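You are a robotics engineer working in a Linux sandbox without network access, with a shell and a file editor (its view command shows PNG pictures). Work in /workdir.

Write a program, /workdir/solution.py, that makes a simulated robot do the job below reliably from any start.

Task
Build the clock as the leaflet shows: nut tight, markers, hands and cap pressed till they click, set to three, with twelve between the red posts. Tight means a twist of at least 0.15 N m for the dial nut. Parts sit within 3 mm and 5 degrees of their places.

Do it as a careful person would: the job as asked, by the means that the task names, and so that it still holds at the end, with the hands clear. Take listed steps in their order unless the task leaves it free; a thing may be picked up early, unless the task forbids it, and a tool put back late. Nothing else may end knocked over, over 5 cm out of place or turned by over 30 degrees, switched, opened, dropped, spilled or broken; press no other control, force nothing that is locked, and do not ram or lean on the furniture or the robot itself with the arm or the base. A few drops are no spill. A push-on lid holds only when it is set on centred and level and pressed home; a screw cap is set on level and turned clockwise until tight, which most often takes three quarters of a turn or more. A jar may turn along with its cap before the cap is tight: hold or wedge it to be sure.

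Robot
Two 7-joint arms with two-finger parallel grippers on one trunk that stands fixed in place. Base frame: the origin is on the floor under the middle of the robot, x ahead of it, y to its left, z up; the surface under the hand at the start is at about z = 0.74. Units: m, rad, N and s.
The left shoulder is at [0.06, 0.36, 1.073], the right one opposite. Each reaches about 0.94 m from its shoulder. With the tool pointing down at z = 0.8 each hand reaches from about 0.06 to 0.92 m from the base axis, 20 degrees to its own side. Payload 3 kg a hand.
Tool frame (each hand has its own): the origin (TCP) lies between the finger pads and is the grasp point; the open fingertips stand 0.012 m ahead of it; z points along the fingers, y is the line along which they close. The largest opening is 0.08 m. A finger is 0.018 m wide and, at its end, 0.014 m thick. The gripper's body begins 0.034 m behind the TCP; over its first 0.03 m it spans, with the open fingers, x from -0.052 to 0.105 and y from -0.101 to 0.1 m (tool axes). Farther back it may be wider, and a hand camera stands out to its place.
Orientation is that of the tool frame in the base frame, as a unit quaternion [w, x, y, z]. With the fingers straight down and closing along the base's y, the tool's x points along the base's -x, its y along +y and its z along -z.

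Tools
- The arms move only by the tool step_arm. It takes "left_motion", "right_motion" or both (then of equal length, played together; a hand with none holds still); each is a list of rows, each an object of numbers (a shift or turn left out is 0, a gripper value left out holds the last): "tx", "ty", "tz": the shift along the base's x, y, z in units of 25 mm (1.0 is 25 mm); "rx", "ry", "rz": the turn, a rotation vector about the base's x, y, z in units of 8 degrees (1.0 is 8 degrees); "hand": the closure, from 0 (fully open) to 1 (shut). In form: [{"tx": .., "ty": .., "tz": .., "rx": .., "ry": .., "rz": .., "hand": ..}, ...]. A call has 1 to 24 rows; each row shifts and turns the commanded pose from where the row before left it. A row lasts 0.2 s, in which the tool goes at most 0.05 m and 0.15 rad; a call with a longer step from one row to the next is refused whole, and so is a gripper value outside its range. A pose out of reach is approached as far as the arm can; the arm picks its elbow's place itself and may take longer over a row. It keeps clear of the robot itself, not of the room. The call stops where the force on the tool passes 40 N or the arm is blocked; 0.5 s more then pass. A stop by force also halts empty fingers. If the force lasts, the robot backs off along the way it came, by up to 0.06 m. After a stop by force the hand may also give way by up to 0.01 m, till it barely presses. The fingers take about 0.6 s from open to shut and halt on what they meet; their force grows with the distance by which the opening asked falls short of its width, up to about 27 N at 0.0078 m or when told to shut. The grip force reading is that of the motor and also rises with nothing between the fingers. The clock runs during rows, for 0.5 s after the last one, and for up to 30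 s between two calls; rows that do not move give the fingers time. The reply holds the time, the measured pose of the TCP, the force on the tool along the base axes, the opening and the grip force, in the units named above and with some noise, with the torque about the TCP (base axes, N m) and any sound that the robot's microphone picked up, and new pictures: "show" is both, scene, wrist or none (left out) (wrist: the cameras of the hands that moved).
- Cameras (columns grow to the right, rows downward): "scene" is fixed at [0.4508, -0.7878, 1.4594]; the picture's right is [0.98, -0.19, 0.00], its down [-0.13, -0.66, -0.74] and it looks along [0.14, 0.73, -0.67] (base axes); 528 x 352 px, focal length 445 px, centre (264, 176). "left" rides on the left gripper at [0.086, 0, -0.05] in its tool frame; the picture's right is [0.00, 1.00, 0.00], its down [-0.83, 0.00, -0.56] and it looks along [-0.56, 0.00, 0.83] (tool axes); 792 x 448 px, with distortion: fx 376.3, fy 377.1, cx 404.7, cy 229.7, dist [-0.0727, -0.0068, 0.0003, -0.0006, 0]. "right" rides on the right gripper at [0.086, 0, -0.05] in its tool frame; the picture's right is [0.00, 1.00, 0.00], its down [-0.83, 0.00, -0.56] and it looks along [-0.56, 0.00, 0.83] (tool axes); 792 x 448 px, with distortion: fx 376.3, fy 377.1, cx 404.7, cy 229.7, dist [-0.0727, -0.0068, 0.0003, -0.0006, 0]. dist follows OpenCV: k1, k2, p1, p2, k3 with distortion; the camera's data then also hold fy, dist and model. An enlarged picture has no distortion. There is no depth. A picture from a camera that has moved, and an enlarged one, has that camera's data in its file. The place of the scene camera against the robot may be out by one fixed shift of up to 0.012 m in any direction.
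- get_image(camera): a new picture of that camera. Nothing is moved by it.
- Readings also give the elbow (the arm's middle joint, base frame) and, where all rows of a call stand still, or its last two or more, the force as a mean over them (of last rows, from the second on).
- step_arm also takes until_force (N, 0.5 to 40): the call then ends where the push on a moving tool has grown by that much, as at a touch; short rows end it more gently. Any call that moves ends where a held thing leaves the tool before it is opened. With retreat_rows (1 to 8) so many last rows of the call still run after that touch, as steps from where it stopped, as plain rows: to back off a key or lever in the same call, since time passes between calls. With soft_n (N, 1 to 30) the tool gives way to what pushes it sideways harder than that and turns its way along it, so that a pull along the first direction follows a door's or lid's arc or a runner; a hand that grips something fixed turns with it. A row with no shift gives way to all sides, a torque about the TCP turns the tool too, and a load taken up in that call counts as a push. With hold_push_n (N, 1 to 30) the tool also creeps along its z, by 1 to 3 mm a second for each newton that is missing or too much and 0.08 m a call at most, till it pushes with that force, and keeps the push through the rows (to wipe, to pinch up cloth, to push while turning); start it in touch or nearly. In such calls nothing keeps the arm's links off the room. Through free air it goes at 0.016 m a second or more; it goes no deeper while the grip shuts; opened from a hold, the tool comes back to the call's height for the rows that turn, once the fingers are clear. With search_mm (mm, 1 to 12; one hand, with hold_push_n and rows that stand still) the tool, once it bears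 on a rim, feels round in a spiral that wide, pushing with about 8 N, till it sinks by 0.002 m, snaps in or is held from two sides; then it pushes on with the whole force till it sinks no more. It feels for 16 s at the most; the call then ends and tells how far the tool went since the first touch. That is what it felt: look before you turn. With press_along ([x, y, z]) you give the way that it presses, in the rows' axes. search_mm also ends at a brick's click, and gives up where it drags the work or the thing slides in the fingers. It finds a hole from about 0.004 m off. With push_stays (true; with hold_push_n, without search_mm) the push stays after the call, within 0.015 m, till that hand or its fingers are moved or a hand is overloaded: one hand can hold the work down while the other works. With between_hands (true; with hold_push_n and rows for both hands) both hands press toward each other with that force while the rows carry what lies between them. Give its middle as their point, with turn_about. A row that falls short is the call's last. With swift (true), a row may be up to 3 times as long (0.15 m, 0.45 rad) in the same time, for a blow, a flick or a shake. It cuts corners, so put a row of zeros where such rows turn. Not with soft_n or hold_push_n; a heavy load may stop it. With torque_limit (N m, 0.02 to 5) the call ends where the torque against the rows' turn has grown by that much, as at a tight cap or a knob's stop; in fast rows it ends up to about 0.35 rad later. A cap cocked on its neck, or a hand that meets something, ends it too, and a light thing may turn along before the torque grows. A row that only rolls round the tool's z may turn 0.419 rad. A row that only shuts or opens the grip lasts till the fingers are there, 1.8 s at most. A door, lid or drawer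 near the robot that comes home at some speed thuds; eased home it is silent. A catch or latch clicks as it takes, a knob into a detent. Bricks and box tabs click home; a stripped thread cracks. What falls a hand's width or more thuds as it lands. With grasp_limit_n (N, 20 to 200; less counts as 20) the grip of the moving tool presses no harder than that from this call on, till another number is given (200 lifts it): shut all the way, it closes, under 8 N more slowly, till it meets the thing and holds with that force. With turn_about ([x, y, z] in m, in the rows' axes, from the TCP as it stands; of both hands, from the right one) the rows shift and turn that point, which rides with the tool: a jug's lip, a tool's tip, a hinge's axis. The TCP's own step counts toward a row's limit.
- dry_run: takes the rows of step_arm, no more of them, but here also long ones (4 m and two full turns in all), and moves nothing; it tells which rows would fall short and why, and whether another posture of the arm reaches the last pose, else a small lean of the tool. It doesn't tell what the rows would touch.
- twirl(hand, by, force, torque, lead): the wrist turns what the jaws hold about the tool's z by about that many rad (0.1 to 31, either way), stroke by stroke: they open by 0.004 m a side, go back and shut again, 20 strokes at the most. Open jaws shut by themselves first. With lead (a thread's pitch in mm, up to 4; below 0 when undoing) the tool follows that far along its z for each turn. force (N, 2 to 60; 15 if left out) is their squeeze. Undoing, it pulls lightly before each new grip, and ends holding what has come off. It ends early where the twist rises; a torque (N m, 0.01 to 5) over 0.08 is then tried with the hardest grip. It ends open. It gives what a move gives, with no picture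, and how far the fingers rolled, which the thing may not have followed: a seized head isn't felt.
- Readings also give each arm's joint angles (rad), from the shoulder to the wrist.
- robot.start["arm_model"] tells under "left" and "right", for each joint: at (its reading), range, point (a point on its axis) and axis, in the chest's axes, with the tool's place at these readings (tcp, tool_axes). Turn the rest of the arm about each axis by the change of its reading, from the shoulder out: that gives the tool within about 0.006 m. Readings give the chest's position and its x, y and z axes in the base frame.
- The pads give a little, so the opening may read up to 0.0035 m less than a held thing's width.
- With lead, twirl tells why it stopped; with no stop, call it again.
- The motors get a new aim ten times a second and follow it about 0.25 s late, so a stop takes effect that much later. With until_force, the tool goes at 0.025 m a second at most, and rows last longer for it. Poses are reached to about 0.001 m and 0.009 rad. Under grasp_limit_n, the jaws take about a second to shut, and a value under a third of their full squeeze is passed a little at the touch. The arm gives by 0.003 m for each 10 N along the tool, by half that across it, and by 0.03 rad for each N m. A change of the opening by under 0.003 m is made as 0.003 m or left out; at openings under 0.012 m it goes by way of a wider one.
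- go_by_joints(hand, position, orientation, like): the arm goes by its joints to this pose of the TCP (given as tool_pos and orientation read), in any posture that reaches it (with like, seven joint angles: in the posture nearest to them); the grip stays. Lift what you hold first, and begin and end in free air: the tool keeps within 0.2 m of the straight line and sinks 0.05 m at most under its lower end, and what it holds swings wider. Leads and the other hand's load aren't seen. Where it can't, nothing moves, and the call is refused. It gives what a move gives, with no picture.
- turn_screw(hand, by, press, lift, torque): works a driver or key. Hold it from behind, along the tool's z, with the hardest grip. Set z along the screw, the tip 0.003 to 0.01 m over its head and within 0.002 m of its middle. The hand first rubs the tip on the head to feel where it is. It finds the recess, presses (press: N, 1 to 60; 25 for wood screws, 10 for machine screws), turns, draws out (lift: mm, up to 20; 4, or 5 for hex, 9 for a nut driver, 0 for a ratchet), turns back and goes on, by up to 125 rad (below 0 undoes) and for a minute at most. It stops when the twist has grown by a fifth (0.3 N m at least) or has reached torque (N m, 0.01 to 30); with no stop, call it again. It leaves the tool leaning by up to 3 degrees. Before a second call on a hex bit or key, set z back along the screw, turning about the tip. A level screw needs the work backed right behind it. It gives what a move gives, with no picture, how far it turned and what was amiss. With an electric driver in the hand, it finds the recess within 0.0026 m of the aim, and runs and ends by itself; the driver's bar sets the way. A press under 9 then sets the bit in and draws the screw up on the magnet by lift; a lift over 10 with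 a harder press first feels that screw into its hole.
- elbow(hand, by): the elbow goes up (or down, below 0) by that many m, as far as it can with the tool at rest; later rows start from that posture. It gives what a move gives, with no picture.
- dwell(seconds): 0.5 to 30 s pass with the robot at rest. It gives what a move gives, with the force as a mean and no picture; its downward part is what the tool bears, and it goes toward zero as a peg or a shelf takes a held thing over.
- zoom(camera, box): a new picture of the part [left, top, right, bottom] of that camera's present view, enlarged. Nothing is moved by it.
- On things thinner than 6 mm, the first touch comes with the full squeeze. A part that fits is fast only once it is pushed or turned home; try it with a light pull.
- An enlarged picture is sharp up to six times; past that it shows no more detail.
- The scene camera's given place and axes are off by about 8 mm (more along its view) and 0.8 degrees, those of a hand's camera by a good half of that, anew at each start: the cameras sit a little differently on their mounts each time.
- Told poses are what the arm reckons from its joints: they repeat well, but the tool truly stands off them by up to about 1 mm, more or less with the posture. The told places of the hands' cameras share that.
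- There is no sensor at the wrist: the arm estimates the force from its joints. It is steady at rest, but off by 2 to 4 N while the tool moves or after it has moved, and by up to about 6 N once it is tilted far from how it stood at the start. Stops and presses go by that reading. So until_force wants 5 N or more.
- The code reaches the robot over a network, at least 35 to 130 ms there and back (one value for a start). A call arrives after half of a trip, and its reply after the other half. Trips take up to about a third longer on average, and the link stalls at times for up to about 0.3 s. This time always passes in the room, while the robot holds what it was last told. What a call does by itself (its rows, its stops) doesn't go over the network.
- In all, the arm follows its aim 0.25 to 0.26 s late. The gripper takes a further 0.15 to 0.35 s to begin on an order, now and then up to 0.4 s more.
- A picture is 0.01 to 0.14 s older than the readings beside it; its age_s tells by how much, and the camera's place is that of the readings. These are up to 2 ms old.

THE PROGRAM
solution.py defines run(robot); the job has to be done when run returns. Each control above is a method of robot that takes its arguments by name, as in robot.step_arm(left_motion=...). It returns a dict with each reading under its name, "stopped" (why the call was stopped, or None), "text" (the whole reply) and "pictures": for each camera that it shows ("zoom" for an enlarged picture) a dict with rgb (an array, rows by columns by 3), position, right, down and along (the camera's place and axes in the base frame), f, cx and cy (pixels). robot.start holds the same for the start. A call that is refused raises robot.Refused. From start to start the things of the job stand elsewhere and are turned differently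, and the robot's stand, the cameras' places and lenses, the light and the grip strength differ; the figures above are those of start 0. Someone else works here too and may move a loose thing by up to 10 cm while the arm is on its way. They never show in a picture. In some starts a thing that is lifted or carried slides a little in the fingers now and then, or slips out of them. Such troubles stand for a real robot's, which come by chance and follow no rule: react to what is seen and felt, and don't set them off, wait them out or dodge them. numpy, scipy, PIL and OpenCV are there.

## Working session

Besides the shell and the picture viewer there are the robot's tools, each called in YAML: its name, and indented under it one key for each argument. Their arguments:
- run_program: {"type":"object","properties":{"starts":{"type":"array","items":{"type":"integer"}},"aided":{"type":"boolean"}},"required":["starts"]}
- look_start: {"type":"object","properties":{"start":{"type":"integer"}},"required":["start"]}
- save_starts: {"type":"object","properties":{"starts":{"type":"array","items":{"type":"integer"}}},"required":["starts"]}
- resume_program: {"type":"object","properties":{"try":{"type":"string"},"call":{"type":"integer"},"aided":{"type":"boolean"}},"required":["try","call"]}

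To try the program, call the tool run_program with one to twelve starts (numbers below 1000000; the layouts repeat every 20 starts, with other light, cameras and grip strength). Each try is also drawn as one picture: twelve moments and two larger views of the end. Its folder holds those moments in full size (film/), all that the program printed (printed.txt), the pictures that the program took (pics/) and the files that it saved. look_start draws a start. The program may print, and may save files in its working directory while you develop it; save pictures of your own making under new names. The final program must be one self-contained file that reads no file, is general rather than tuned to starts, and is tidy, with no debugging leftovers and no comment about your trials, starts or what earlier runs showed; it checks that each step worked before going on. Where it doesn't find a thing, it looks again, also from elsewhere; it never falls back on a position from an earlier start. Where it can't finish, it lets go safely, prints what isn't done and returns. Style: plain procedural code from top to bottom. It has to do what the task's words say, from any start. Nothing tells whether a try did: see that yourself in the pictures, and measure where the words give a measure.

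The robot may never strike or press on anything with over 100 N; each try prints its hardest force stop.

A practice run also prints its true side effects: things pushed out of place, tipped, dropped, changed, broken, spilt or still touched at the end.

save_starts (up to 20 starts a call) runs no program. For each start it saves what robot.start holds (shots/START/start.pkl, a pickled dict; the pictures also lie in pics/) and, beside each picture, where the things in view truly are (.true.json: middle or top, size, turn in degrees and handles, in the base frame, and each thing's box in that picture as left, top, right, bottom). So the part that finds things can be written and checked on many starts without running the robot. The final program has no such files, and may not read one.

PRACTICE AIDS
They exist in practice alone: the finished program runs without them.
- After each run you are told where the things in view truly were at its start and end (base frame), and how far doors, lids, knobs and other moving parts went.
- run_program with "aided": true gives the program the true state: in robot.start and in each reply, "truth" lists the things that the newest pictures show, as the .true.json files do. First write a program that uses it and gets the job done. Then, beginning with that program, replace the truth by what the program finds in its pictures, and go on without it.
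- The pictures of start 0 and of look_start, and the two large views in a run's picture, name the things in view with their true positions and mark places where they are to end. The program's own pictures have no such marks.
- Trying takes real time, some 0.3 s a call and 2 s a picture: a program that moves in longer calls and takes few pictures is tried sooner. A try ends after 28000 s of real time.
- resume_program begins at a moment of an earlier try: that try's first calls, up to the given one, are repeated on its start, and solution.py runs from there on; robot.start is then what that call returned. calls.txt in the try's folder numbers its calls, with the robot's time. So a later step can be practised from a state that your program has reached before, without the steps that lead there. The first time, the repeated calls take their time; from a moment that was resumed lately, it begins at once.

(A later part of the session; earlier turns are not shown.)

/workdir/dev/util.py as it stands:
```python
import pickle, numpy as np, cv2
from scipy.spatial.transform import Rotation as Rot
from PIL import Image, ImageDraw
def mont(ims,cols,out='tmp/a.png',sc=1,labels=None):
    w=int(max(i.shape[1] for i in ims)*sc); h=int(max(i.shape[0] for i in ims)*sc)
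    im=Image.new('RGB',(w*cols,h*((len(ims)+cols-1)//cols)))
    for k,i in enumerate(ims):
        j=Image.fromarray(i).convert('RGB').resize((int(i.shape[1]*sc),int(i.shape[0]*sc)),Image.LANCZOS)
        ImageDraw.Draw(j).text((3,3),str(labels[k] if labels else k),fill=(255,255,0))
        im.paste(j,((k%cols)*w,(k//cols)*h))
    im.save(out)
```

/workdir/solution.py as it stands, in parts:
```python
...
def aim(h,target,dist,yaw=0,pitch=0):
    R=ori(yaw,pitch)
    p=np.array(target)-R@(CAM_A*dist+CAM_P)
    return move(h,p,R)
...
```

run_program:
  starts: [0]

```text
start 0: the program ran to its end; ended at 55 s after 71 calls; force stops 0; side effects: none; picture: runs/006_start0/film.png
truly, at the start (base frame, m): clock cradle middle [0.66, -0.115, 0.772], turned -81.0 degrees; clock movement middle [0.485, -0.291, 0.779], turned 26.0 degrees; rubber washer middle [0.664, 0.209, 0.758], turned -87.0 degrees; poured panel middle [0.685, -0.371, 0.792], turned -92.0 degrees; brass washer middle [0.667, 0.155, 0.757], turned -87.0 degrees; dial nut middle [0.67, 0.1, 0.753], turned -87.0 degrees; large marker middle [0.51, 0.201, 0.761], turned -87.0 degrees; small marker middle [0.554, 0.203, 0.761], turned -87.0 degrees; small marker middle [0.556, 0.157, 0.761], turned -87.0 degrees; large marker middle [0.512, 0.155, 0.761], turned -87.0 degrees; small marker middle [0.558, 0.111, 0.761], turned -87.0 degrees; small marker middle [0.561, 0.065, 0.761], turned -87.0 degrees; large marker middle [0.514, 0.109, 0.761], turned -87.0 degrees; small marker middle [0.597, 0.205, 0.761], turned -87.0 degrees; small marker middle [0.6, 0.159, 0.761], turned -87.0 degrees; large marker middle [0.517, 0.063, 0.761], turned -87.0 degrees
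truly, at the end (base frame, m): clock cradle middle [0.66, -0.115, 0.772], turned -81.0 degrees; clock movement middle [0.485, -0.291, 0.779], turned 26.0 degrees; rubber washer middle [0.664, 0.209, 0.758], turned -87.0 degrees; poured panel middle [0.685, -0.371, 0.792], turned -92.0 degrees; brass washer middle [0.667, 0.155, 0.757], turned -87.0 degrees; dial nut middle [0.67, 0.1, 0.753], turned -87.0 degrees; large marker middle [0.51, 0.201, 0.761], turned -87.0 degrees; small marker middle [0.554, 0.203, 0.761], turned -87.0 degrees; small marker middle [0.556, 0.157, 0.761], turned -87.0 degrees; large marker middle [0.512, 0.155, 0.761], turned -87.0 degrees; small marker middle [0.558, 0.111, 0.761], turned -87.0 degrees; small marker middle [0.561, 0.065, 0.761], turned -87.0 degrees; large marker middle [0.514, 0.109, 0.761], turned -87.0 degrees; small marker middle [0.597, 0.205, 0.761], turned -87.0 degrees; small marker middle [0.6, 0.159, 0.761], turned -87.0 degrees; large marker middle [0.517, 0.063, 0.761], turned -87.0 degrees
```

```bash
cd /workdir; cat runs/006*/out.txt | tr -s ' '
```

```text
cmd [0.2 0. 0. ] [0. 0. 0.] got [0.1 0.1 0. ] [-2. 0. -2.]
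cmd [0.4 0. 0. ] [0. 0. 0.] got [0.1 0.1 0. ] [-2. 0. -2.]
cmd [0.6 0. 0. ] [0. 0. 0.] got [ 0.8 0.3 -0.2] [-2. 0. -2.]
cmd [0.8 0. 0. ] [0. 0. 0.] got [0.4 0.6 0.1] [-2. 0. -2.]
cmd [1. 0. 0.] [0. 0. 0.] got [0.4 0.6 0.1] [-2. 0. -2.]
cmd [1.2 0. 0. ] [0. 0. 0.] got [ 1.7 0.2 -0.1] [-2. 0. -2.]
cmd [1.4 0. 0. ] [0. 0. 0.] got [1.6 0.2 0.1] [-2. 0. -2.]
cmd [1.6 0. 0. ] [0. 0. 0.] got [1.6 0.2 0.1] [-2. 0. -2.]
cmd [1.8 0. 0. ] [0. 0. 0.] got [1.6 0.1 0.1] [-2. 0. -2.]
cmd [2. 0. 0.] [0. 0. 0.] got [1.6 0.2 0.1] [-2. 0. -2.]
cmd [2.2 0. 0. ] [0. 0. 0.] got [1.6 0.1 0.1] [-2. 0. -2.]
cmd [2.4 0. 0. ] [0. 0. 0.] got [ 2.6 -0.1 0. ] [-2. 0. -2.]
cmd [2.6 0. 0. ] [0. 0. 0.] got [2.6 0. 0.2] [-2. 0. -2.]
cmd [2.8 0. 0. ] [0. 0. 0.] got [2.6 0. 0.2] [-2. 0. -2.]
cmd [2.6 0. 0. ] [0. 0. 0.] got [2.6 0. 0.2] [-2. 0. -2.]
cmd [2.4 0. 0. ] [0. 0. 0.] got [2.6 0. 0.2] [-2. 0. -2.]
cmd [2.2 0. 0. ] [0. 0. 0.] got [2.6 0. 0.2] [-2. 0. -2.]
cmd [2. 0. 0.] [0. 0. 0.] got [2.6 0. 0.2] [-2. 0. -2.]
cmd [1.8 0. 0. ] [0. 0. 0.] got [1.6 0.4 0.5] [-2. -2. -2.]
cmd [1.6 0. 0. ] [0. 0. 0.] got [1.7 0.3 0.3] [-2. 0. -2.]
cmd [1.4 0. 0. ] [0. 0. 0.] got [1.7 0.3 0.3] [-2. 0. -2.]
cmd [1.2 0. 0. ] [0. 0. 0.] got [1.7 0.3 0.3] [-2. 0. -2.]
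cmd [1. 0. 0.] [0. 0. 0.] got [1.7 0.3 0.3] [-2. 0. -2.]
cmd [0.8 0. 0. ] [0. 0. 0.] got [0.5 0.5 0.5] [-2. -2. -2.]
cmd [0.6 0. 0. ] [0. 0. 0.] got [0.5 0.4 0.3] [-2. 0. -2.]
cmd [0.4 0. 0. ] [0. 0. 0.] got [0.5 0.4 0.3] [-2. 0. -2.]
cmd [0.2 0. 0. ] [0. 0. 0.] got [0.5 0.4 0.3] [-2. 0. -2.]
cmd [0. 0. 0.] [0. 0. 0.] got [0.5 0.4 0.3] [-2. 0. -2.]
cmd [0. 0. 0.] [0. 0. 2.] got [0.5 0.4 0.3] [-2. 0. -2.]
cmd [0. 0. 0.] [0. 0. 4.] got [0.5 0.4 0.3] [-2. 0. -2.]
cmd [0. 0. 0.] [0. 0. 6.] got [-0.1 0.5 0.4] [-2. -2. 8.]
cmd [0. 0. 0.] [0. 0. 8.] got [0. 0.2 0.3] [-2. 0. 6.]
cmd [0. 0. 0.] [ 0. 0. 10.] got [0. 0.2 0.3] [-2. 0. 6.]
cmd [0. 0. 0.] [ 0. 0. 12.] got [0. 0.3 0.3] [-2. 0. 6.]
cmd [0. 0. 0.] [ 0. 0. 14.] got [0. 0.3 0.3] [-2. 0. 6.]
cmd [0. 0. 0.] [ 0. 0. 16.] got [0. 0.2 0.3] [-2. 0. 16.]
cmd [0. 0. 0.] [ 0. 0. 18.] got [0. 0.2 0.3] [-2. 0. 16.]
cmd [0. 0. 0.] [ 0. 0. 20.] got [0. 0.2 0.3] [-2. 0. 16.]
cmd [0. 0. 0.] [0. 0. 0.] got [0. 0.2 0.3] [-2. 0. -2.]
cmd [ 0.2 0. 10. ] [0. 0. 0.] got [-0.1 0. 10.5] [-2. -2. -2.]
cmd [0.2 0. 0. ] [0. 0. 0.] got [0.1 0. 0.6] [-2. 0. -2.]
cmd [ 0.4 0. 10. ] [0. 0. 0.] got [0. 0.3 9.9] [-2. -2. -2.]
cmd [0.4 0. 0. ] [0. 0. 0.] got [-0.3 0.2 0.5] [-2. 0. -2.]
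cmd [ 0.6 0. 10. ] [0. 0. 0.] got [ 0.4 0.1 10.4] [-2. -2. -2.]
cmd [0.6 0. 0. ] [0. 0. 0.] got [ 0.6 0. -0.3] [-2. 0. -2.]
cmd [ 0.8 0. 10. ] [0. 0. 0.] got [0.5 0.2 9.9] [-2. -2. -2.]
cmd [0.8 0. 0. ] [0. 0. 0.] got [0.3 0.3 0.2] [-2. 0. -2.]
cmd [ 1. 0. 10.] [0. 0. 0.] got [ 1.3 0.1 10.5] [-2. -2. -2.]
cmd [1. 0. 0.] [0. 0. 0.] got [0.9 0.2 0.5] [-2. 0. -2.]
cmd [ 1.2 0. 10. ] [0. 0. 0.] got [0.8 0. 9.9] [-2. -2. -2.]
cmd [1.2 0. 0. ] [0. 0. 0.] got [0.7 0.2 0.7] [-2. 0. -2.]
cmd [ 1.4 0. 10. ] [0. 0. 0.] got [ 1.9 -0.2 10.5] [-2. 0. -2.]
cmd [1.4 0. 0. ] [0. 0. 0.] got [1.2 0.5 0.4] [-2. -2. -2.]
cmd [ 1.6 0. 10. ] [0. 0. 0.] got [1.1 0.1 9.9] [-2. -2. -2.]
cmd [1.6 0. 0. ] [0. 0. 0.] got [1.1 0.1 0.3] [-2. 0. -2.]
cmd [1.6 0.2 0. ] [0. 0. 0.] got [1.2 0. 0.3] [-2. 0. -2.]
cmd [1.6 0.4 0. ] [0. 0. 0.] got [1.2 0. 0.3] [-2. 0. -2.]
cmd [1.6 0.6 0. ] [0. 0. 0.] got [1.6 1.2 0.4] [-2. 0. -2.]
cmd [1.6 0.8 0. ] [0. 0. 0.] got [1.6 1.1 0.4] [-2. 0. -2.]
cmd [1.6 1. 0. ] [0. 0. 0.] got [1.6 1.1 0.4] [-2. -2. -2.]
cmd [1.6 1.2 0. ] [0. 0. 0.] got [1.6 1.1 0.4] [-2. 0. -2.]
cmd [1.6 1.4 0. ] [0. 0. 0.] got [1.6 1.1 0.4] [-2. 0. -2.]
cmd [1.6 1.6 0. ] [0. 0. 0.] got [1.5 2.1 0.3] [-2. 0. -2.]
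cmd [1.6 1.8 0. ] [0. 0. 0.] got [1.6 2.1 0.3] [-2. 0. -2.]
cmd [1.6 2. 0. ] [0. 0. 0.] got [1.6 2.1 0.3] [-2. 0. -2.]
cmd [1.6 2.2 0. ] [0. 0. 0.] got [1.6 2.1 0.3] [-2. 0. -2.]
cmd [1.6 2.4 0. ] [0. 0. 0.] got [1.7 3. 0.3] [-2. 0. -2.]
cmd [1.6 2.6 0. ] [0. 0. 0.] got [1.8 3. 0.3] [-2. 0. -2.]
cmd [1.6 2.8 0. ] [0. 0. 0.] got [1.8 3. 0.3] [-2. 0. -2.]
cmd [1.6 3. 0. ] [0. 0. 0.] got [1.8 3. 0.3] [-2. 0. -2.]
cmd [1.6 3.2 0. ] [0. 0. 0.] got [1.8 3.1 0.3] [-2. 0. -2.]
```

```bash
cd /workdir
cat > dev/p1_base.py <<'EOF'
"""Builds the poured clock: movement, rubber washer, panel, brass washer, nut, markers, hands, cap."""
from types import SimpleNamespace

import cv2
import numpy as np
from scipy.ndimage import map_coordinates, maximum_filter
from scipy.optimize import least_squares
from scipy.spatial.transform import Rotation

MM = 0.001
DEG = np.pi / 180
UP = np.array([0.0, 0.0, 1.0])
HANDS = ("left", "right")

# The robot. A tool pose is (x, y, z, yaw, lean about x, lean about y); yaw 0 has the camera toward the robot.
SIDE = {"left": 1, "right": -1}
TOOL_DOWN = np.diag([-1.0, 1.0, -1.0])
FULL_OPENING = 80 * MM
FINGERTIP = 12 * MM
TABLE_Z = 0.74

W = SimpleNamespace()  # the robot and what is known so far


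class Trouble(Exception):
    """A step did not go as planned."""


# ---------------------------------------------------------------- frames

def frame(position=(0, 0, 0), rotation=np.eye(3)):
    result = np.eye(4)
    result[:3, :3], result[:3, 3] = rotation, position
    return result


def turn(vector):
    return Rotation.from_rotvec(vector).as_matrix()


def turn_vector(rotation):
    return Rotation.from_matrix(rotation).as_rotvec()


def upright(position, yaw=0.0):
    return frame(position, turn(yaw * UP))


def nudge(x):
    """The frame for three shifts and a rotation vector."""
    return frame(x[:3], turn(x[3:6]))


def place(pose, points):
    return np.asarray(points, float) @ pose[:3, :3].T + pose[:3, 3]


def inverse(pose):
    return np.linalg.inv(pose)


def heading(angle):
    return np.stack([np.cos(angle), np.sin(angle), np.zeros_like(angle)], -1)


def bearing(vector):
    return np.arctan2(vector[1], vector[0])


def wrap(angle, period=2 * np.pi):
    return (angle + period / 2) % period - period / 2


def unit(vectors):
    return vectors / np.linalg.norm(vectors, axis=-1, keepdims=True)


def apart(a, b):
    """Level distance between two points."""
    return float(np.hypot(a[0] - b[0], a[1] - b[1]))


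def tool_frame(pose):
    return frame(pose[:3], turn([pose[4], pose[5], 0]) @ turn(pose[3] * UP) @ TOOL_DOWN)


def tool_pose(tool, near_yaw):
    """The inverse of tool_frame, with the yaw that lies nearest to near_yaw."""
    axis = np.cross(UP, -tool[:3, 2])
    lean = axis / np.sinc(np.arccos(np.clip(-tool[2, 2], -1, 1)) / np.pi)
    yaw = bearing((turn(-lean) @ tool[:3, :3] @ TOOL_DOWN)[:, 0])
    return np.r_[tool[:3, 3], near_yaw + wrap(yaw - near_yaw), lean[:2]]


def pose_at(position, yaw=0.0, pitch=0.0):
    """A tool pose; a pitch above zero makes the camera look more steeply down."""
    return np.r_[position, yaw, pitch * heading(yaw + np.pi / 2)[:2]]


def raised(pose, by):
    return pose + np.r_[0, 0, by, 0, 0, 0]


# ---------------------------------------------------------------- moving

def note(reply):
    W.reply = reply
    W.heard += reply["text"].count("click")
    return reply


def reading(hand, name):
    return np.array(W.reply[f"{hand}_{name}"])


def tool_now(hand):
    w, x, y, z = reading(hand, "orientation")
    return frame(reading(hand, "tool_pos"), Rotation.from_quat([x, y, z, w]).as_matrix())


def pose_now(hand):
    return tool_pose(tool_now(hand), W.aim[hand][3])


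def opening(hand):
    return float(reading(hand, "grip_width"))


def row(shift=np.zeros(3), spin=np.zeros(3)):
    values = np.r_[np.asarray(shift) / (25 * MM), np.asarray(spin) / (8 * DEG)]
    return dict(zip(("tx", "ty", "tz", "rx", "ry", "rz"), map(float, values)))


def play(paths, **options):
    """Runs the hands through lists of tool poses, one row each. Returns why it was stopped, or None."""
    count = len(next(iter(paths.values())))
    for first in range(0, count, 24):
        motions = {}
        for hand, path in paths.items():
            tools = [tool_frame(pose) for pose in [W.aim[hand], *path[first:first + 24]]]
            motions[hand + "_motion"] = [row(b[:3, 3] - a[:3, 3], turn_vector(b[:3, :3] @ a[:3, :3].T))
                                         for a, b in zip(tools, tools[1:])]
        stopped = note(W.robot.step_arm(**motions, **options))["stopped"]
        for hand, path in paths.items():
            done = path[first:first + 24]
            W.aim[hand] = np.array(done[-1])
            if stopped:
                W.aim[hand] = min(done, key=lambda pose: np.linalg.norm(pose[:3] - reading(hand, "tool_pos")))
                W.aim[hand] = pose_now(hand)
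        if stopped:
            return stopped
    return None


def lines(goals, speed):
    """Straight paths from the present aims to the goals, all with the same number of rows."""
    steps = 1
    for hand, goal in goals.items():
        change = goal - W.aim[hand]
        steps = max(steps, np.linalg.norm(change[:3]) / (0.2 * speed),
                    (abs(change[3]) + np.linalg.norm(change[4:])) / 0.14)
    return {hand: list(np.linspace(W.aim[hand], goal, int(np.ceil(steps)) + 1)[1:]) for hand, goal in goals.items()}


def move_hands(goals, speed=0.2):
    """A move through free air. The arm lands up to half a millimetre off its aim, so the aim is averaged."""
    stopped = play(lines(goals, speed))
    if stopped:
        raise Trouble(f"a move was stopped: {stopped}")
    for hand, goal in goals.items():
        error = pose_now(hand) - goal
        if np.linalg.norm(error[:3]) > 6 * MM:
            W.aim[hand] = goal + error
            raise Trouble(f"the {hand} hand fell short of its goal")
        W.aim[hand] = goal + 0.3 * error


def move(hand, goal, speed=0.2):
    move_hands({hand: goal}, speed)


def set_jaws(hand, width, **options):
    closure = float(np.clip(1 - width / FULL_OPENING, 0, 1))
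    note(W.robot.step_arm(**{hand + "_motion": [{"hand": closure}]}, **options))


def rest(seconds=0.5):
    note(W.robot.dwell(seconds=seconds))


def shoulder(hand):
    return np.array([0.06, 0.36 * SIDE[hand], 1.073])


def spare_reach(hand, pose):
    """How much farther the arm could stretch at this tool pose."""
    axis = tool_frame(pose)[:3, 2]
    offset = pose[:3] - 0.207 * axis - shoulder(hand)
    along = offset @ axis
    return 0.719 - np.hypot(along, np.linalg.norm(offset - along * axis) - 0.088)


def spare_roll(hand, pose):
    """How far the last wrist joint stays from its stops at this tool pose."""
    roll = SIDE[hand] * (pose[3] - bearing(pose[:3] - shoulder(hand)))
    return min(119 * DEG - roll, roll + 209 * DEG)


# ---------------------------------------------------------------- cameras

def told_camera(picture):
    axes = np.array([picture["right"], picture["down"], picture["along"]]).T
    return frame(picture["position"], Rotation.from_matrix(axes).as_matrix())


def project(view, points):
    seen = (np.asarray(points) - view.camera[:3, 3]) @ view.camera[:3, :3]
    return seen[..., :2] / np.maximum(seen[..., 2:], 1e-3) * view.f + view.centre


def on_level(view, pixels, z):
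    """Where the rays through these pixels meet the height z."""
    slopes = (np.asarray(pixels) - view.centre) / view.f
    rays = np.concatenate([slopes, np.ones_like(slopes[..., :1])], -1) @ view.camera[:3, :3].T
    return view.camera[:3, 3] + rays * (z - view.camera[2, 3]) / rays[..., 2:]


def hide(view, corners):
    """Marks the part of a view that a convex body with these corners covers."""
    hull = cv2.convexHull(np.clip(project(view, corners), -2e4, 2e4).astype(np.int32))
    cv2.fillConvexPoly(view.clear, hull, 0)


def make_view(hand, picture, rgb, f, centre, clear):
    """A picture with its calibrated camera, the tool's frame at that moment and the fingers masked."""
    told = told_camera(picture)
    tool = told @ inverse(W.told_mount[hand])
    W.offset[hand] = tool[:3, 3] - reading(hand, "tool_pos")
    view = SimpleNamespace(hand=hand, rgb=rgb, f=f, centre=np.array(centre), clear=clear, tool=tool,
                           camera=tool @ W.mount[hand], shade=np.log(rgb.astype(np.float32) + 16), fields={})
    half, margin = opening(hand) / 2, W.mount_doubt[hand]
    for side in (-1, 1):
        for sections in (((0.012, 0, 0.014), (-0.006, 0, 0.014)), ((-0.006, 0.005, 0.014), (-0.03, 0.013, 0.03))):
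            hide(view, place(tool, [(x * (0.0095 + margin), side * (half + y), z + margin) for x in (-1, 1)
                                    for z, inner, outer in sections for y in (inner - margin, outer + margin)]))
    return view


def enlarge(hand, box):
    return W.robot.zoom(camera=hand, box=[float(edge) for edge in box])["pictures"]["zoom"]


def close_view(hand, points, margin):
    """An enlarged picture that holds these points with a margin around them."""
    lens = W.lens[hand]
    seen = place(inverse(tool_now(hand) @ W.mount[hand]), np.atleast_2d(points))
    slopes = seen[:, :2] / seen[:, 2:]
    square = (slopes ** 2).sum(1, keepdims=True).clip(0, 2)
    pixels = slopes * (1 + lens.k1 * square + lens.k2 * square ** 2) * lens.f + lens.centre
    spread = margin * lens.f / seen[:, 2:] * np.sqrt(1 + square)
    low, high = (pixels - spread).min(0), (pixels + spread).max(0)
    size = lens.size * np.clip(((high - low) / lens.size).max(), 1 / 6, 1)
    corner = np.clip((low + high - size) / 2, 0, lens.size - size)
    picture = enlarge(hand, np.r_[corner, corner + size])
    rgb = picture["rgb"]
    centre = (picture["cx"] - 0.5, picture["cy"] - 0.5)
    return make_view(hand, picture, rgb, picture["f"], centre, np.ones(rgb.shape[:2], np.uint8))


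def wide_view(hand):
    """The camera's whole field at twice its resolution, put together from four enlarged pictures."""
    lens = W.lens[hand]
    f, size, centre = 2 * lens.f, tuple(int(n) for n in 2.1 * lens.size), 2.1 * lens.centre
    rgb, clear = np.zeros((size[1], size[0], 3), np.uint8), np.zeros(size[::-1], np.uint8)
    for corner in ((0, 0), (0.5, 0), (0, 0.5), (0.5, 0.5)):
        picture = enlarge(hand, np.r_[corner * lens.size, (np.array(corner) + 0.5) * lens.size])
        scale = f / picture["f"]
        shift = centre - scale * np.array([picture["cx"] - 0.5, picture["cy"] - 0.5])
        warp = np.c_[scale * np.eye(2), shift]
        covered = cv2.warpAffine(np.ones(picture["rgb"].shape[:2], np.float32), warp, size) > 0.999
        covered &= clear == 0
        rgb[covered], clear[covered] = cv2.warpAffine(picture["rgb"], warp, size)[covered], 1
    return make_view(hand, picture, rgb, f, centre, clear)


def viewpoint(hand, target, distance, yaw=0.0, pitch=0.0):
    """The tool pose that has the target in the middle of the hand's picture."""
    pose = pose_at(np.zeros(3), yaw, pitch)
    pose[:3] = target - place(tool_frame(pose) @ W.mount[hand], [0, 0, distance])
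    return pose


def begin(robot):
    W.robot, W.heard = robot, 0
    note(robot.start)
    W.aim, W.lens, W.told_mount, W.mount, W.mount_doubt, W.offset = {}, {}, {}, {}, {}, {}
    for hand in HANDS:
        picture = robot.start["pictures"][hand]
        W.aim[hand] = tool_pose(tool_now(hand), 0.0)
        W.lens[hand] = SimpleNamespace(f=picture["f"], centre=np.array([picture["cx"], picture["cy"]]),
                                       k1=picture["dist"][0], k2=picture["dist"][1],
                                       size=np.array(picture["rgb"].shape[1::-1], float))
        W.told_mount[hand] = inverse(tool_now(hand)) @ told_camera(picture)
        W.mount[hand], W.mount_doubt[hand] = W.told_mount[hand], 8 * MM
EOF
cat > dev/collect.py <<'EOF'

import pickle
def run(robot):
    begin(robot)
    truth={}
    for t in robot.start['truth']: truth.setdefault(t['name'],[]).append(t)
    out={'truth':truth,'views':[],'mount':W.told_mount,'log':[]}
    def keep(tag,v):
        v=SimpleNamespace(**vars(v)); del v.shade; v.rgb=cv2.imencode('.png',v.rgb)[1]; v.clear=cv2.imencode('.png',v.clear)[1]
        v.offset=W.offset[v.hand]; v.q=reading(v.hand,'joint angles'); v.elbow=reading(v.hand,'elbow'); v.read=tool_now(v.hand)
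        out['views'].append((tag,v))
    try:
        move_hands({'right':pose_at((0.51,-0.3,1.08),0,22*DEG),'left':pose_at((0.53,0.17,1.02),0,22*DEG)})
        keep('over',wide_view('right')); keep('over',wide_view('left'))
        P=np.array(truth['poured panel'][0]['centre'])+[0,0,.003]
        M=np.mean([t['centre'] for t in truth['small marker']],0)
        for k,(yaw,pitch,d) in enumerate(((-70,12,.22),(0,-8,.27),(0,18,.2),(80,25,.2),(160,12,.22))):
            g={'right':viewpoint('right',P,d,yaw*DEG,pitch*DEG),'left':viewpoint('left',M,d-0.02,-(yaw+20)*DEG,pitch*DEG)}
            out['log'].append([(spare_reach(h,g[h]),spare_roll(h,g[h])) for h in g])
            move_hands(g); rest()
            keep('cal',close_view('right',P+0.073*heading(np.arange(12)*30*DEG),0.02)); keep('cal',close_view('left',M+0.09*heading(np.arange(12)*30*DEG),0.02))
        C=np.array(truth['clock cradle'][0]['centre'])
        move_hands({'left':pose_at((0.45,0.3,1.0)),'right':viewpoint('right',C,0.3,0,15*DEG)}); rest()
        keep('cradle',wide_view('right'))
        V=np.array(truth['clock movement'][0]['centre'])
        for yaw in (-45,45):
            move('right',viewpoint('right',V,0.2,yaw*DEG,5*DEG)); rest(); keep('mov',close_view('right',V,0.06))
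    except Trouble as e: print(e)
    pickle.dump(out,open('data.pkl','wb'))
EOF
cat dev/p1_base.py dev/collect.py > solution.py
```

```text
(no output)
```

run_program:
  starts: [1,3,4,10,14,18]
  aided: true

```text
start 1: the program ran to its end; ended at 42 s after 41 calls; force stops 0; side effects: none; picture: runs/007_start1/film.png
truly, at the start (base frame, m): clock cradle middle [0.484, -0.016, 0.772], turned 10.0 degrees; clock movement middle [0.414, -0.238, 0.779], turned -87.0 degrees; rubber washer middle [0.548, 0.3, 0.758], turned -91.0 degrees; poured panel middle [0.586, -0.303, 0.792], turned -86.0 degrees; brass washer middle [0.547, 0.246, 0.757], turned -91.0 degrees; dial nut middle [0.547, 0.191, 0.753], turned -91.0 degrees; large marker middle [0.393, 0.303, 0.761], turned -91.0 degrees; small marker middle [0.437, 0.302, 0.761], turned -91.0 degrees; small marker middle [0.437, 0.256, 0.761], turned -91.0 degrees; large marker middle [0.393, 0.257, 0.761], turned -91.0 degrees; small marker middle [0.436, 0.21, 0.761], turned -91.0 degrees; small marker middle [0.435, 0.164, 0.761], turned -91.0 degrees; large marker middle [0.392, 0.211, 0.761], turned -91.0 degrees; small marker middle [0.481, 0.301, 0.761], turned -91.0 degrees; small marker middle [0.481, 0.255, 0.761], turned -91.0 degrees; large marker middle [0.391, 0.165, 0.761], turned -91.0 degrees
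truly, at the end (base frame, m): clock cradle middle [0.484, -0.016, 0.772], turned 10.0 degrees; clock movement middle [0.414, -0.238, 0.779], turned -87.0 degrees; rubber washer middle [0.548, 0.3, 0.758], turned -91.0 degrees; poured panel middle [0.586, -0.303, 0.792], turned -86.0 degrees; brass washer middle [0.547, 0.246, 0.757], turned -91.0 degrees; dial nut middle [0.547, 0.191, 0.753], turned -91.0 degrees; large marker middle [0.393, 0.303, 0.761], turned -91.0 degrees; small marker middle [0.437, 0.302, 0.761], turned -91.0 degrees; small marker middle [0.437, 0.256, 0.761], turned -91.0 degrees; large marker middle [0.393, 0.257, 0.761], turned -91.0 degrees; small marker middle [0.436, 0.21, 0.761], turned -91.0 degrees; small marker middle [0.435, 0.164, 0.761], turned -91.0 degrees; large marker middle [0.392, 0.211, 0.761], turned -91.0 degrees; small marker middle [0.481, 0.301, 0.761], turned -91.0 degrees; small marker middle [0.481, 0.255, 0.761], turned -91.0 degrees; large marker middle [0.391, 0.165, 0.761], turned -91.0 degrees

start 3: the program ran to its end; ended at 42 s after 41 calls; force stops 0; side effects: none; picture: runs/007_start3/film.png
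truly, at the start (base frame, m): clock cradle middle [0.636, -0.062, 0.772], turned 4.0 degrees; clock movement middle [0.566, -0.305, 0.779], turned 93.0 degrees; rubber washer middle [0.713, 0.261, 0.758], turned -89.0 degrees; poured panel middle [0.739, -0.351, 0.792], turned -95.0 degrees; brass washer middle [0.714, 0.207, 0.757], turned -89.0 degrees; dial nut middle [0.714, 0.152, 0.753], turned -89.0 degrees; large marker middle [0.558, 0.259, 0.761], turned -89.0 degrees; small marker middle [0.602, 0.259, 0.761], turned -89.0 degrees; small marker middle [0.603, 0.213, 0.761], turned -89.0 degrees; large marker middle [0.559, 0.213, 0.761], turned -89.0 degrees; small marker middle [0.603, 0.167, 0.761], turned -89.0 degrees; small marker middle [0.604, 0.121, 0.761], turned -89.0 degrees; large marker middle [0.559, 0.167, 0.761], turned -89.0 degrees; small marker middle [0.646, 0.26, 0.761], turned -89.0 degrees; small marker middle [0.647, 0.214, 0.761], turned -89.0 degrees; large marker middle [0.56, 0.121, 0.761], turned -89.0 degrees
truly, at the end (base frame, m): clock cradle middle [0.636, -0.062, 0.772], turned 4.0 degrees; clock movement middle [0.566, -0.305, 0.779], turned 93.0 degrees; rubber washer middle [0.713, 0.261, 0.758], turned -89.0 degrees; poured panel middle [0.739, -0.351, 0.792], turned -95.0 degrees; brass washer middle [0.714, 0.207, 0.757], turned -89.0 degrees; dial nut middle [0.714, 0.152, 0.753], turned -89.0 degrees; large marker middle [0.558, 0.259, 0.761], turned -89.0 degrees; small marker middle [0.602, 0.259, 0.761], turned -89.0 degrees; small marker middle [0.603, 0.213, 0.761], turned -89.0 degrees; large marker middle [0.559, 0.213, 0.761], turned -89.0 degrees; small marker middle [0.603, 0.167, 0.761], turned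 -89.0 degrees; small marker middle [0.604, 0.121, 0.761], turned -89.0 degrees; large marker middle [0.559, 0.167, 0.761], turned -89.0 degrees; small marker middle [0.646, 0.26, 0.761], turned -89.0 degrees; small marker middle [0.647, 0.214, 0.761], turned -89.0 degrees; large marker middle [0.56, 0.121, 0.761], turned -89.0 degrees

start 4: the program ran to its end; ended at 37 s after 41 calls; force stops 0; side effects: none; picture: runs/007_start4/film.png
truly, at the start (base frame, m): clock cradle middle [0.678, -0.002, 0.772], turned -9.0 degrees; clock movement middle [0.453, -0.184, 0.776], turned 49.0 degrees; rubber washer middle [0.66, 0.314, 0.758], turned -90.0 degrees; poured panel middle [0.685, -0.246, 0.792], turned -88.0 degrees; brass washer middle [0.66, 0.26, 0.757], turned -90.0 degrees; dial nut middle [0.66, 0.205, 0.753], turned -90.0 degrees; large marker middle [0.505, 0.314, 0.761], turned -90.0 degrees; small marker middle [0.549, 0.314, 0.761], turned -90.0 degrees; small marker middle [0.549, 0.268, 0.761], turned -90.0 degrees; large marker middle [0.505, 0.268, 0.761], turned -90.0 degrees; small marker middle [0.549, 0.222, 0.761], turned -90.0 degrees; small marker middle [0.549, 0.176, 0.761], turned -90.0 degrees; large marker middle [0.505, 0.222, 0.761], turned -90.0 degrees; small marker middle [0.593, 0.314, 0.761], turned -90.0 degrees; small marker middle [0.593, 0.268, 0.761], turned -90.0 degrees; large marker middle [0.505, 0.176, 0.761], turned -90.0 degrees
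truly, at the end (base frame, m): clock cradle middle [0.678, -0.002, 0.772], turned -9.0 degrees; clock movement middle [0.453, -0.184, 0.776], turned 49.0 degrees; rubber washer middle [0.66, 0.314, 0.758], turned -90.0 degrees; poured panel middle [0.685, -0.246, 0.792], turned -88.0 degrees; brass washer middle [0.66, 0.26, 0.757], turned -90.0 degrees; dial nut middle [0.66, 0.205, 0.753], turned -90.0 degrees; large marker middle [0.505, 0.314, 0.761], turned -90.0 degrees; small marker middle [0.549, 0.314, 0.761], turned -90.0 degrees; small marker middle [0.549, 0.268, 0.761], turned -90.0 degrees; large marker middle [0.505, 0.268, 0.761], turned -90.0 degrees; small marker middle [0.549, 0.222, 0.761], turned -90.0 degrees; small marker middle [0.549, 0.176, 0.761], turned -90.0 degrees; large marker middle [0.505, 0.222, 0.761], turned -90.0 degrees; small marker middle [0.593, 0.314, 0.761], turned -90.0 degrees; small marker middle [0.593, 0.268, 0.761], turned -90.0 degrees; large marker middle [0.505, 0.176, 0.761], turned -90.0 degrees

start 10: the program ran to its end; ended at 40 s after 41 calls; force stops 0; side effects: none; picture: runs/007_start10/film.png
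truly, at the start (base frame, m): clock cradle middle [0.512, -0.119, 0.772], turned 91.0 degrees; clock movement middle [0.336, -0.294, 0.779], turned -50.0 degrees; rubber washer middle [0.54, 0.207, 0.758], turned -97.0 degrees; poured panel middle [0.532, -0.365, 0.792], turned -92.0 degrees; brass washer middle [0.534, 0.153, 0.757], turned -97.0 degrees; dial nut middle [0.544, 0.098, 0.753], turned 121.0 degrees; large marker middle [0.387, 0.225, 0.761], turned -97.0 degrees; small marker middle [0.43, 0.22, 0.761], turned -97.0 degrees; small marker middle [0.425, 0.174, 0.761], turned -97.0 degrees; large marker middle [0.381, 0.179, 0.761], turned -97.0 degrees; small marker middle [0.42, 0.129, 0.761], turned -97.0 degrees; small marker middle [0.414, 0.083, 0.761], turned -97.0 degrees; large marker middle [0.376, 0.134, 0.761], turned -97.0 degrees; small marker middle [0.474, 0.215, 0.761], turned -97.0 degrees; small marker middle [0.469, 0.169, 0.761], turned -97.0 degrees; large marker middle [0.37, 0.088, 0.761], turned -97.0 degrees
truly, at the end (base frame, m): clock cradle middle [0.512, -0.119, 0.772], turned 91.0 degrees; clock movement middle [0.336, -0.294, 0.779], turned -50.0 degrees; rubber washer middle [0.54, 0.207, 0.758], turned -97.0 degrees; poured panel middle [0.532, -0.365, 0.792], turned -92.0 degrees; brass washer middle [0.534, 0.153, 0.757], turned -97.0 degrees; dial nut middle [0.544, 0.098, 0.753], turned 121.0 degrees; large marker middle [0.387, 0.225, 0.761], turned -97.0 degrees; small marker middle [0.43, 0.22, 0.761], turned -97.0 degrees; small marker middle [0.425, 0.174, 0.761], turned -97.0 degrees; large marker middle [0.381, 0.179, 0.761], turned -97.0 degrees; small marker middle [0.42, 0.129, 0.761], turned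 -97.0 degrees; small marker middle [0.414, 0.083, 0.761], turned -97.0 degrees; large marker middle [0.376, 0.134, 0.761], turned -97.0 degrees; small marker middle [0.474, 0.215, 0.761], turned -97.0 degrees; small marker middle [0.469, 0.169, 0.761], turned -97.0 degrees; large marker middle [0.37, 0.088, 0.761], turned -97.0 degrees

start 14: the program ran to its end; ended at 39 s after 41 calls; force stops 0; side effects: none; picture: runs/007_start14/film.png
truly, at the start (base frame, m): clock cradle middle [0.593, -0.047, 0.772], turned -89.0 degrees; clock movement middle [0.373, -0.304, 0.78], turned -90.0 degrees; rubber washer middle [0.56, 0.264, 0.758], turned -90.0 degrees; poured panel middle [0.584, -0.327, 0.792], turned -89.0 degrees; brass washer middle [0.56, 0.21, 0.757], turned -90.0 degrees; dial nut middle [0.546, 0.164, 0.753], turned 83.0 degrees; large marker middle [0.405, 0.264, 0.761], turned -90.0 degrees; small marker middle [0.449, 0.264, 0.761], turned -90.0 degrees; small marker middle [0.449, 0.218, 0.761], turned -90.0 degrees; large marker middle [0.405, 0.218, 0.761], turned -90.0 degrees; small marker middle [0.449, 0.172, 0.761], turned -90.0 degrees; small marker middle [0.449, 0.126, 0.761], turned -90.0 degrees; large marker middle [0.405, 0.172, 0.761], turned -90.0 degrees; small marker middle [0.493, 0.264, 0.761], turned -90.0 degrees; small marker middle [0.493, 0.218, 0.761], turned -90.0 degrees; large marker middle [0.405, 0.126, 0.761], turned -90.0 degrees
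truly, at the end (base frame, m): clock cradle middle [0.593, -0.047, 0.772], turned -89.0 degrees; clock movement middle [0.373, -0.304, 0.78], turned -90.0 degrees; rubber washer middle [0.56, 0.264, 0.758], turned -90.0 degrees; poured panel middle [0.584, -0.327, 0.792], turned -89.0 degrees; brass washer middle [0.56, 0.21, 0.757], turned -90.0 degrees; dial nut middle [0.546, 0.164, 0.753], turned 83.0 degrees; large marker middle [0.405, 0.264, 0.761], turned -90.0 degrees; small marker middle [0.449, 0.264, 0.761], turned -90.0 degrees; small marker middle [0.449, 0.218, 0.761], turned -90.0 degrees; large marker middle [0.405, 0.218, 0.761], turned -90.0 degrees; small marker middle [0.449, 0.172, 0.761], turned -90.0 degrees; small marker middle [0.449, 0.126, 0.761], turned -90.0 degrees; large marker middle [0.405, 0.172, 0.761], turned -90.0 degrees; small marker middle [0.493, 0.264, 0.761], turned -90.0 degrees; small marker middle [0.493, 0.218, 0.761], turned -90.0 degrees; large marker middle [0.405, 0.126, 0.761], turned -90.0 degrees

start 18: the program ran to its end; ended at 41 s after 41 calls; force stops 0; side effects: none; picture: runs/007_start18/film.png
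truly, at the start (base frame, m): clock cradle middle [0.572, -0.077, 0.772], turned 103.0 degrees; clock movement middle [0.439, -0.326, 0.779], turned -21.0 degrees; rubber washer middle [0.622, 0.247, 0.758], turned -91.0 degrees; poured panel middle [0.632, -0.341, 0.792], turned -81.0 degrees; brass washer middle [0.621, 0.193, 0.757], turned -91.0 degrees; dial nut middle [0.62, 0.138, 0.753], turned -91.0 degrees; large marker middle [0.467, 0.25, 0.761], turned -91.0 degrees; small marker middle [0.511, 0.249, 0.761], turned -91.0 degrees; small marker middle [0.51, 0.203, 0.761], turned -91.0 degrees; large marker middle [0.466, 0.204, 0.761], turned -91.0 degrees; small marker middle [0.509, 0.157, 0.761], turned -91.0 degrees; small marker middle [0.508, 0.111, 0.761], turned -91.0 degrees; large marker middle [0.465, 0.158, 0.761], turned -91.0 degrees; small marker middle [0.555, 0.248, 0.761], turned -91.0 degrees; small marker middle [0.554, 0.202, 0.761], turned -91.0 degrees; large marker middle [0.464, 0.112, 0.761], turned -91.0 degrees
truly, at the end (base frame, m): clock cradle middle [0.572, -0.077, 0.772], turned 103.0 degrees; clock movement middle [0.439, -0.326, 0.779], turned -21.0 degrees; rubber washer middle [0.622, 0.247, 0.758], turned -91.0 degrees; poured panel middle [0.632, -0.341, 0.792], turned -81.0 degrees; brass washer middle [0.621, 0.193, 0.757], turned -91.0 degrees; dial nut middle [0.62, 0.138, 0.753], turned -91.0 degrees; large marker middle [0.467, 0.25, 0.761], turned -91.0 degrees; small marker middle [0.511, 0.249, 0.761], turned -91.0 degrees; small marker middle [0.51, 0.203, 0.761], turned -91.0 degrees; large marker middle [0.466, 0.204, 0.761], turned -91.0 degrees; small marker middle [0.509, 0.157, 0.761],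 turned -91.0 degrees; small marker middle [0.508, 0.111, 0.761], turned -91.0 degrees; large marker middle [0.465, 0.158, 0.761], turned -91.0 degrees; small marker middle [0.555, 0.248, 0.761], turned -91.0 degrees; small marker middle [0.554, 0.202, 0.761], turned -91.0 degrees; large marker middle [0.464, 0.112, 0.761], turned -91.0 degrees
```

```bash
cd /workdir; ls runs
```

```text
002_start0
003_start0
004_start0
005_start0
006_start0
007_start1
007_start10
007_start14
007_start18
007_start3
007_start4
```

```bash
cd /workdir
cat > dev/data.py <<'EOF'
import sys,glob,pickle; sys.path.insert(0,'dev')
from util import mont
def load_main():
    src=''.join(open(f).read() for f in sorted(glob.glob('dev/p[0-9]*.py')))
    open('tmp/main.py','w').write(src)
    return src
load_main(); sys.path.insert(0,'tmp')
from main import *
def load(s,run='007'):
    d=pickle.load(open(f'runs/{run}_start{s}/data.pkl','rb'))
    for t,v in d['views']:
        v.rgb=cv2.imdecode(v.rgb,1); v.clear=cv2.imdecode(v.clear,0); v.shade=np.log(v.rgb.astype(np.float32)+16)
    return d
STARTS=[1,3,4,10,14,18]
EOF
cat > dev/t5.py <<'EOF'
from data import *
ims=[]
for s in STARTS:
    d=load(s)
    print(s,np.round(np.array(d['log']).min(0).ravel(),3),'elbow z min',min(v.elbow[2] for t,v in d['views']),'y',max(abs(v.elbow[1]) for t,v in d['views']))
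    if s in (3,10,14):
        ims+=[(v.rgb*(0.6+0.4*v.clear[...,None])).astype('u1') for t,v in d['views'] if t=='over']
mont(ims,2,sc=0.5)
EOF
python3 dev/t5.py
```

```text
1 [0.197 0.728 0.315 0.784] elbow z min 1.3412 y 0.37
3 [0.046 0.829 0.144 0.778] elbow z min 1.2269 y 0.4059
4 [0.092 0.659 0.21  0.702] elbow z min 1.2672 y 0.3711
10 [0.253 0.838 0.296 0.726] elbow z min 1.3489 y 0.3759
14 [0.199 0.776 0.293 0.843] elbow z min 1.34 y 0.412
18 [0.153 0.805 0.229 0.846] elbow z min 1.3191 y 0.374
```

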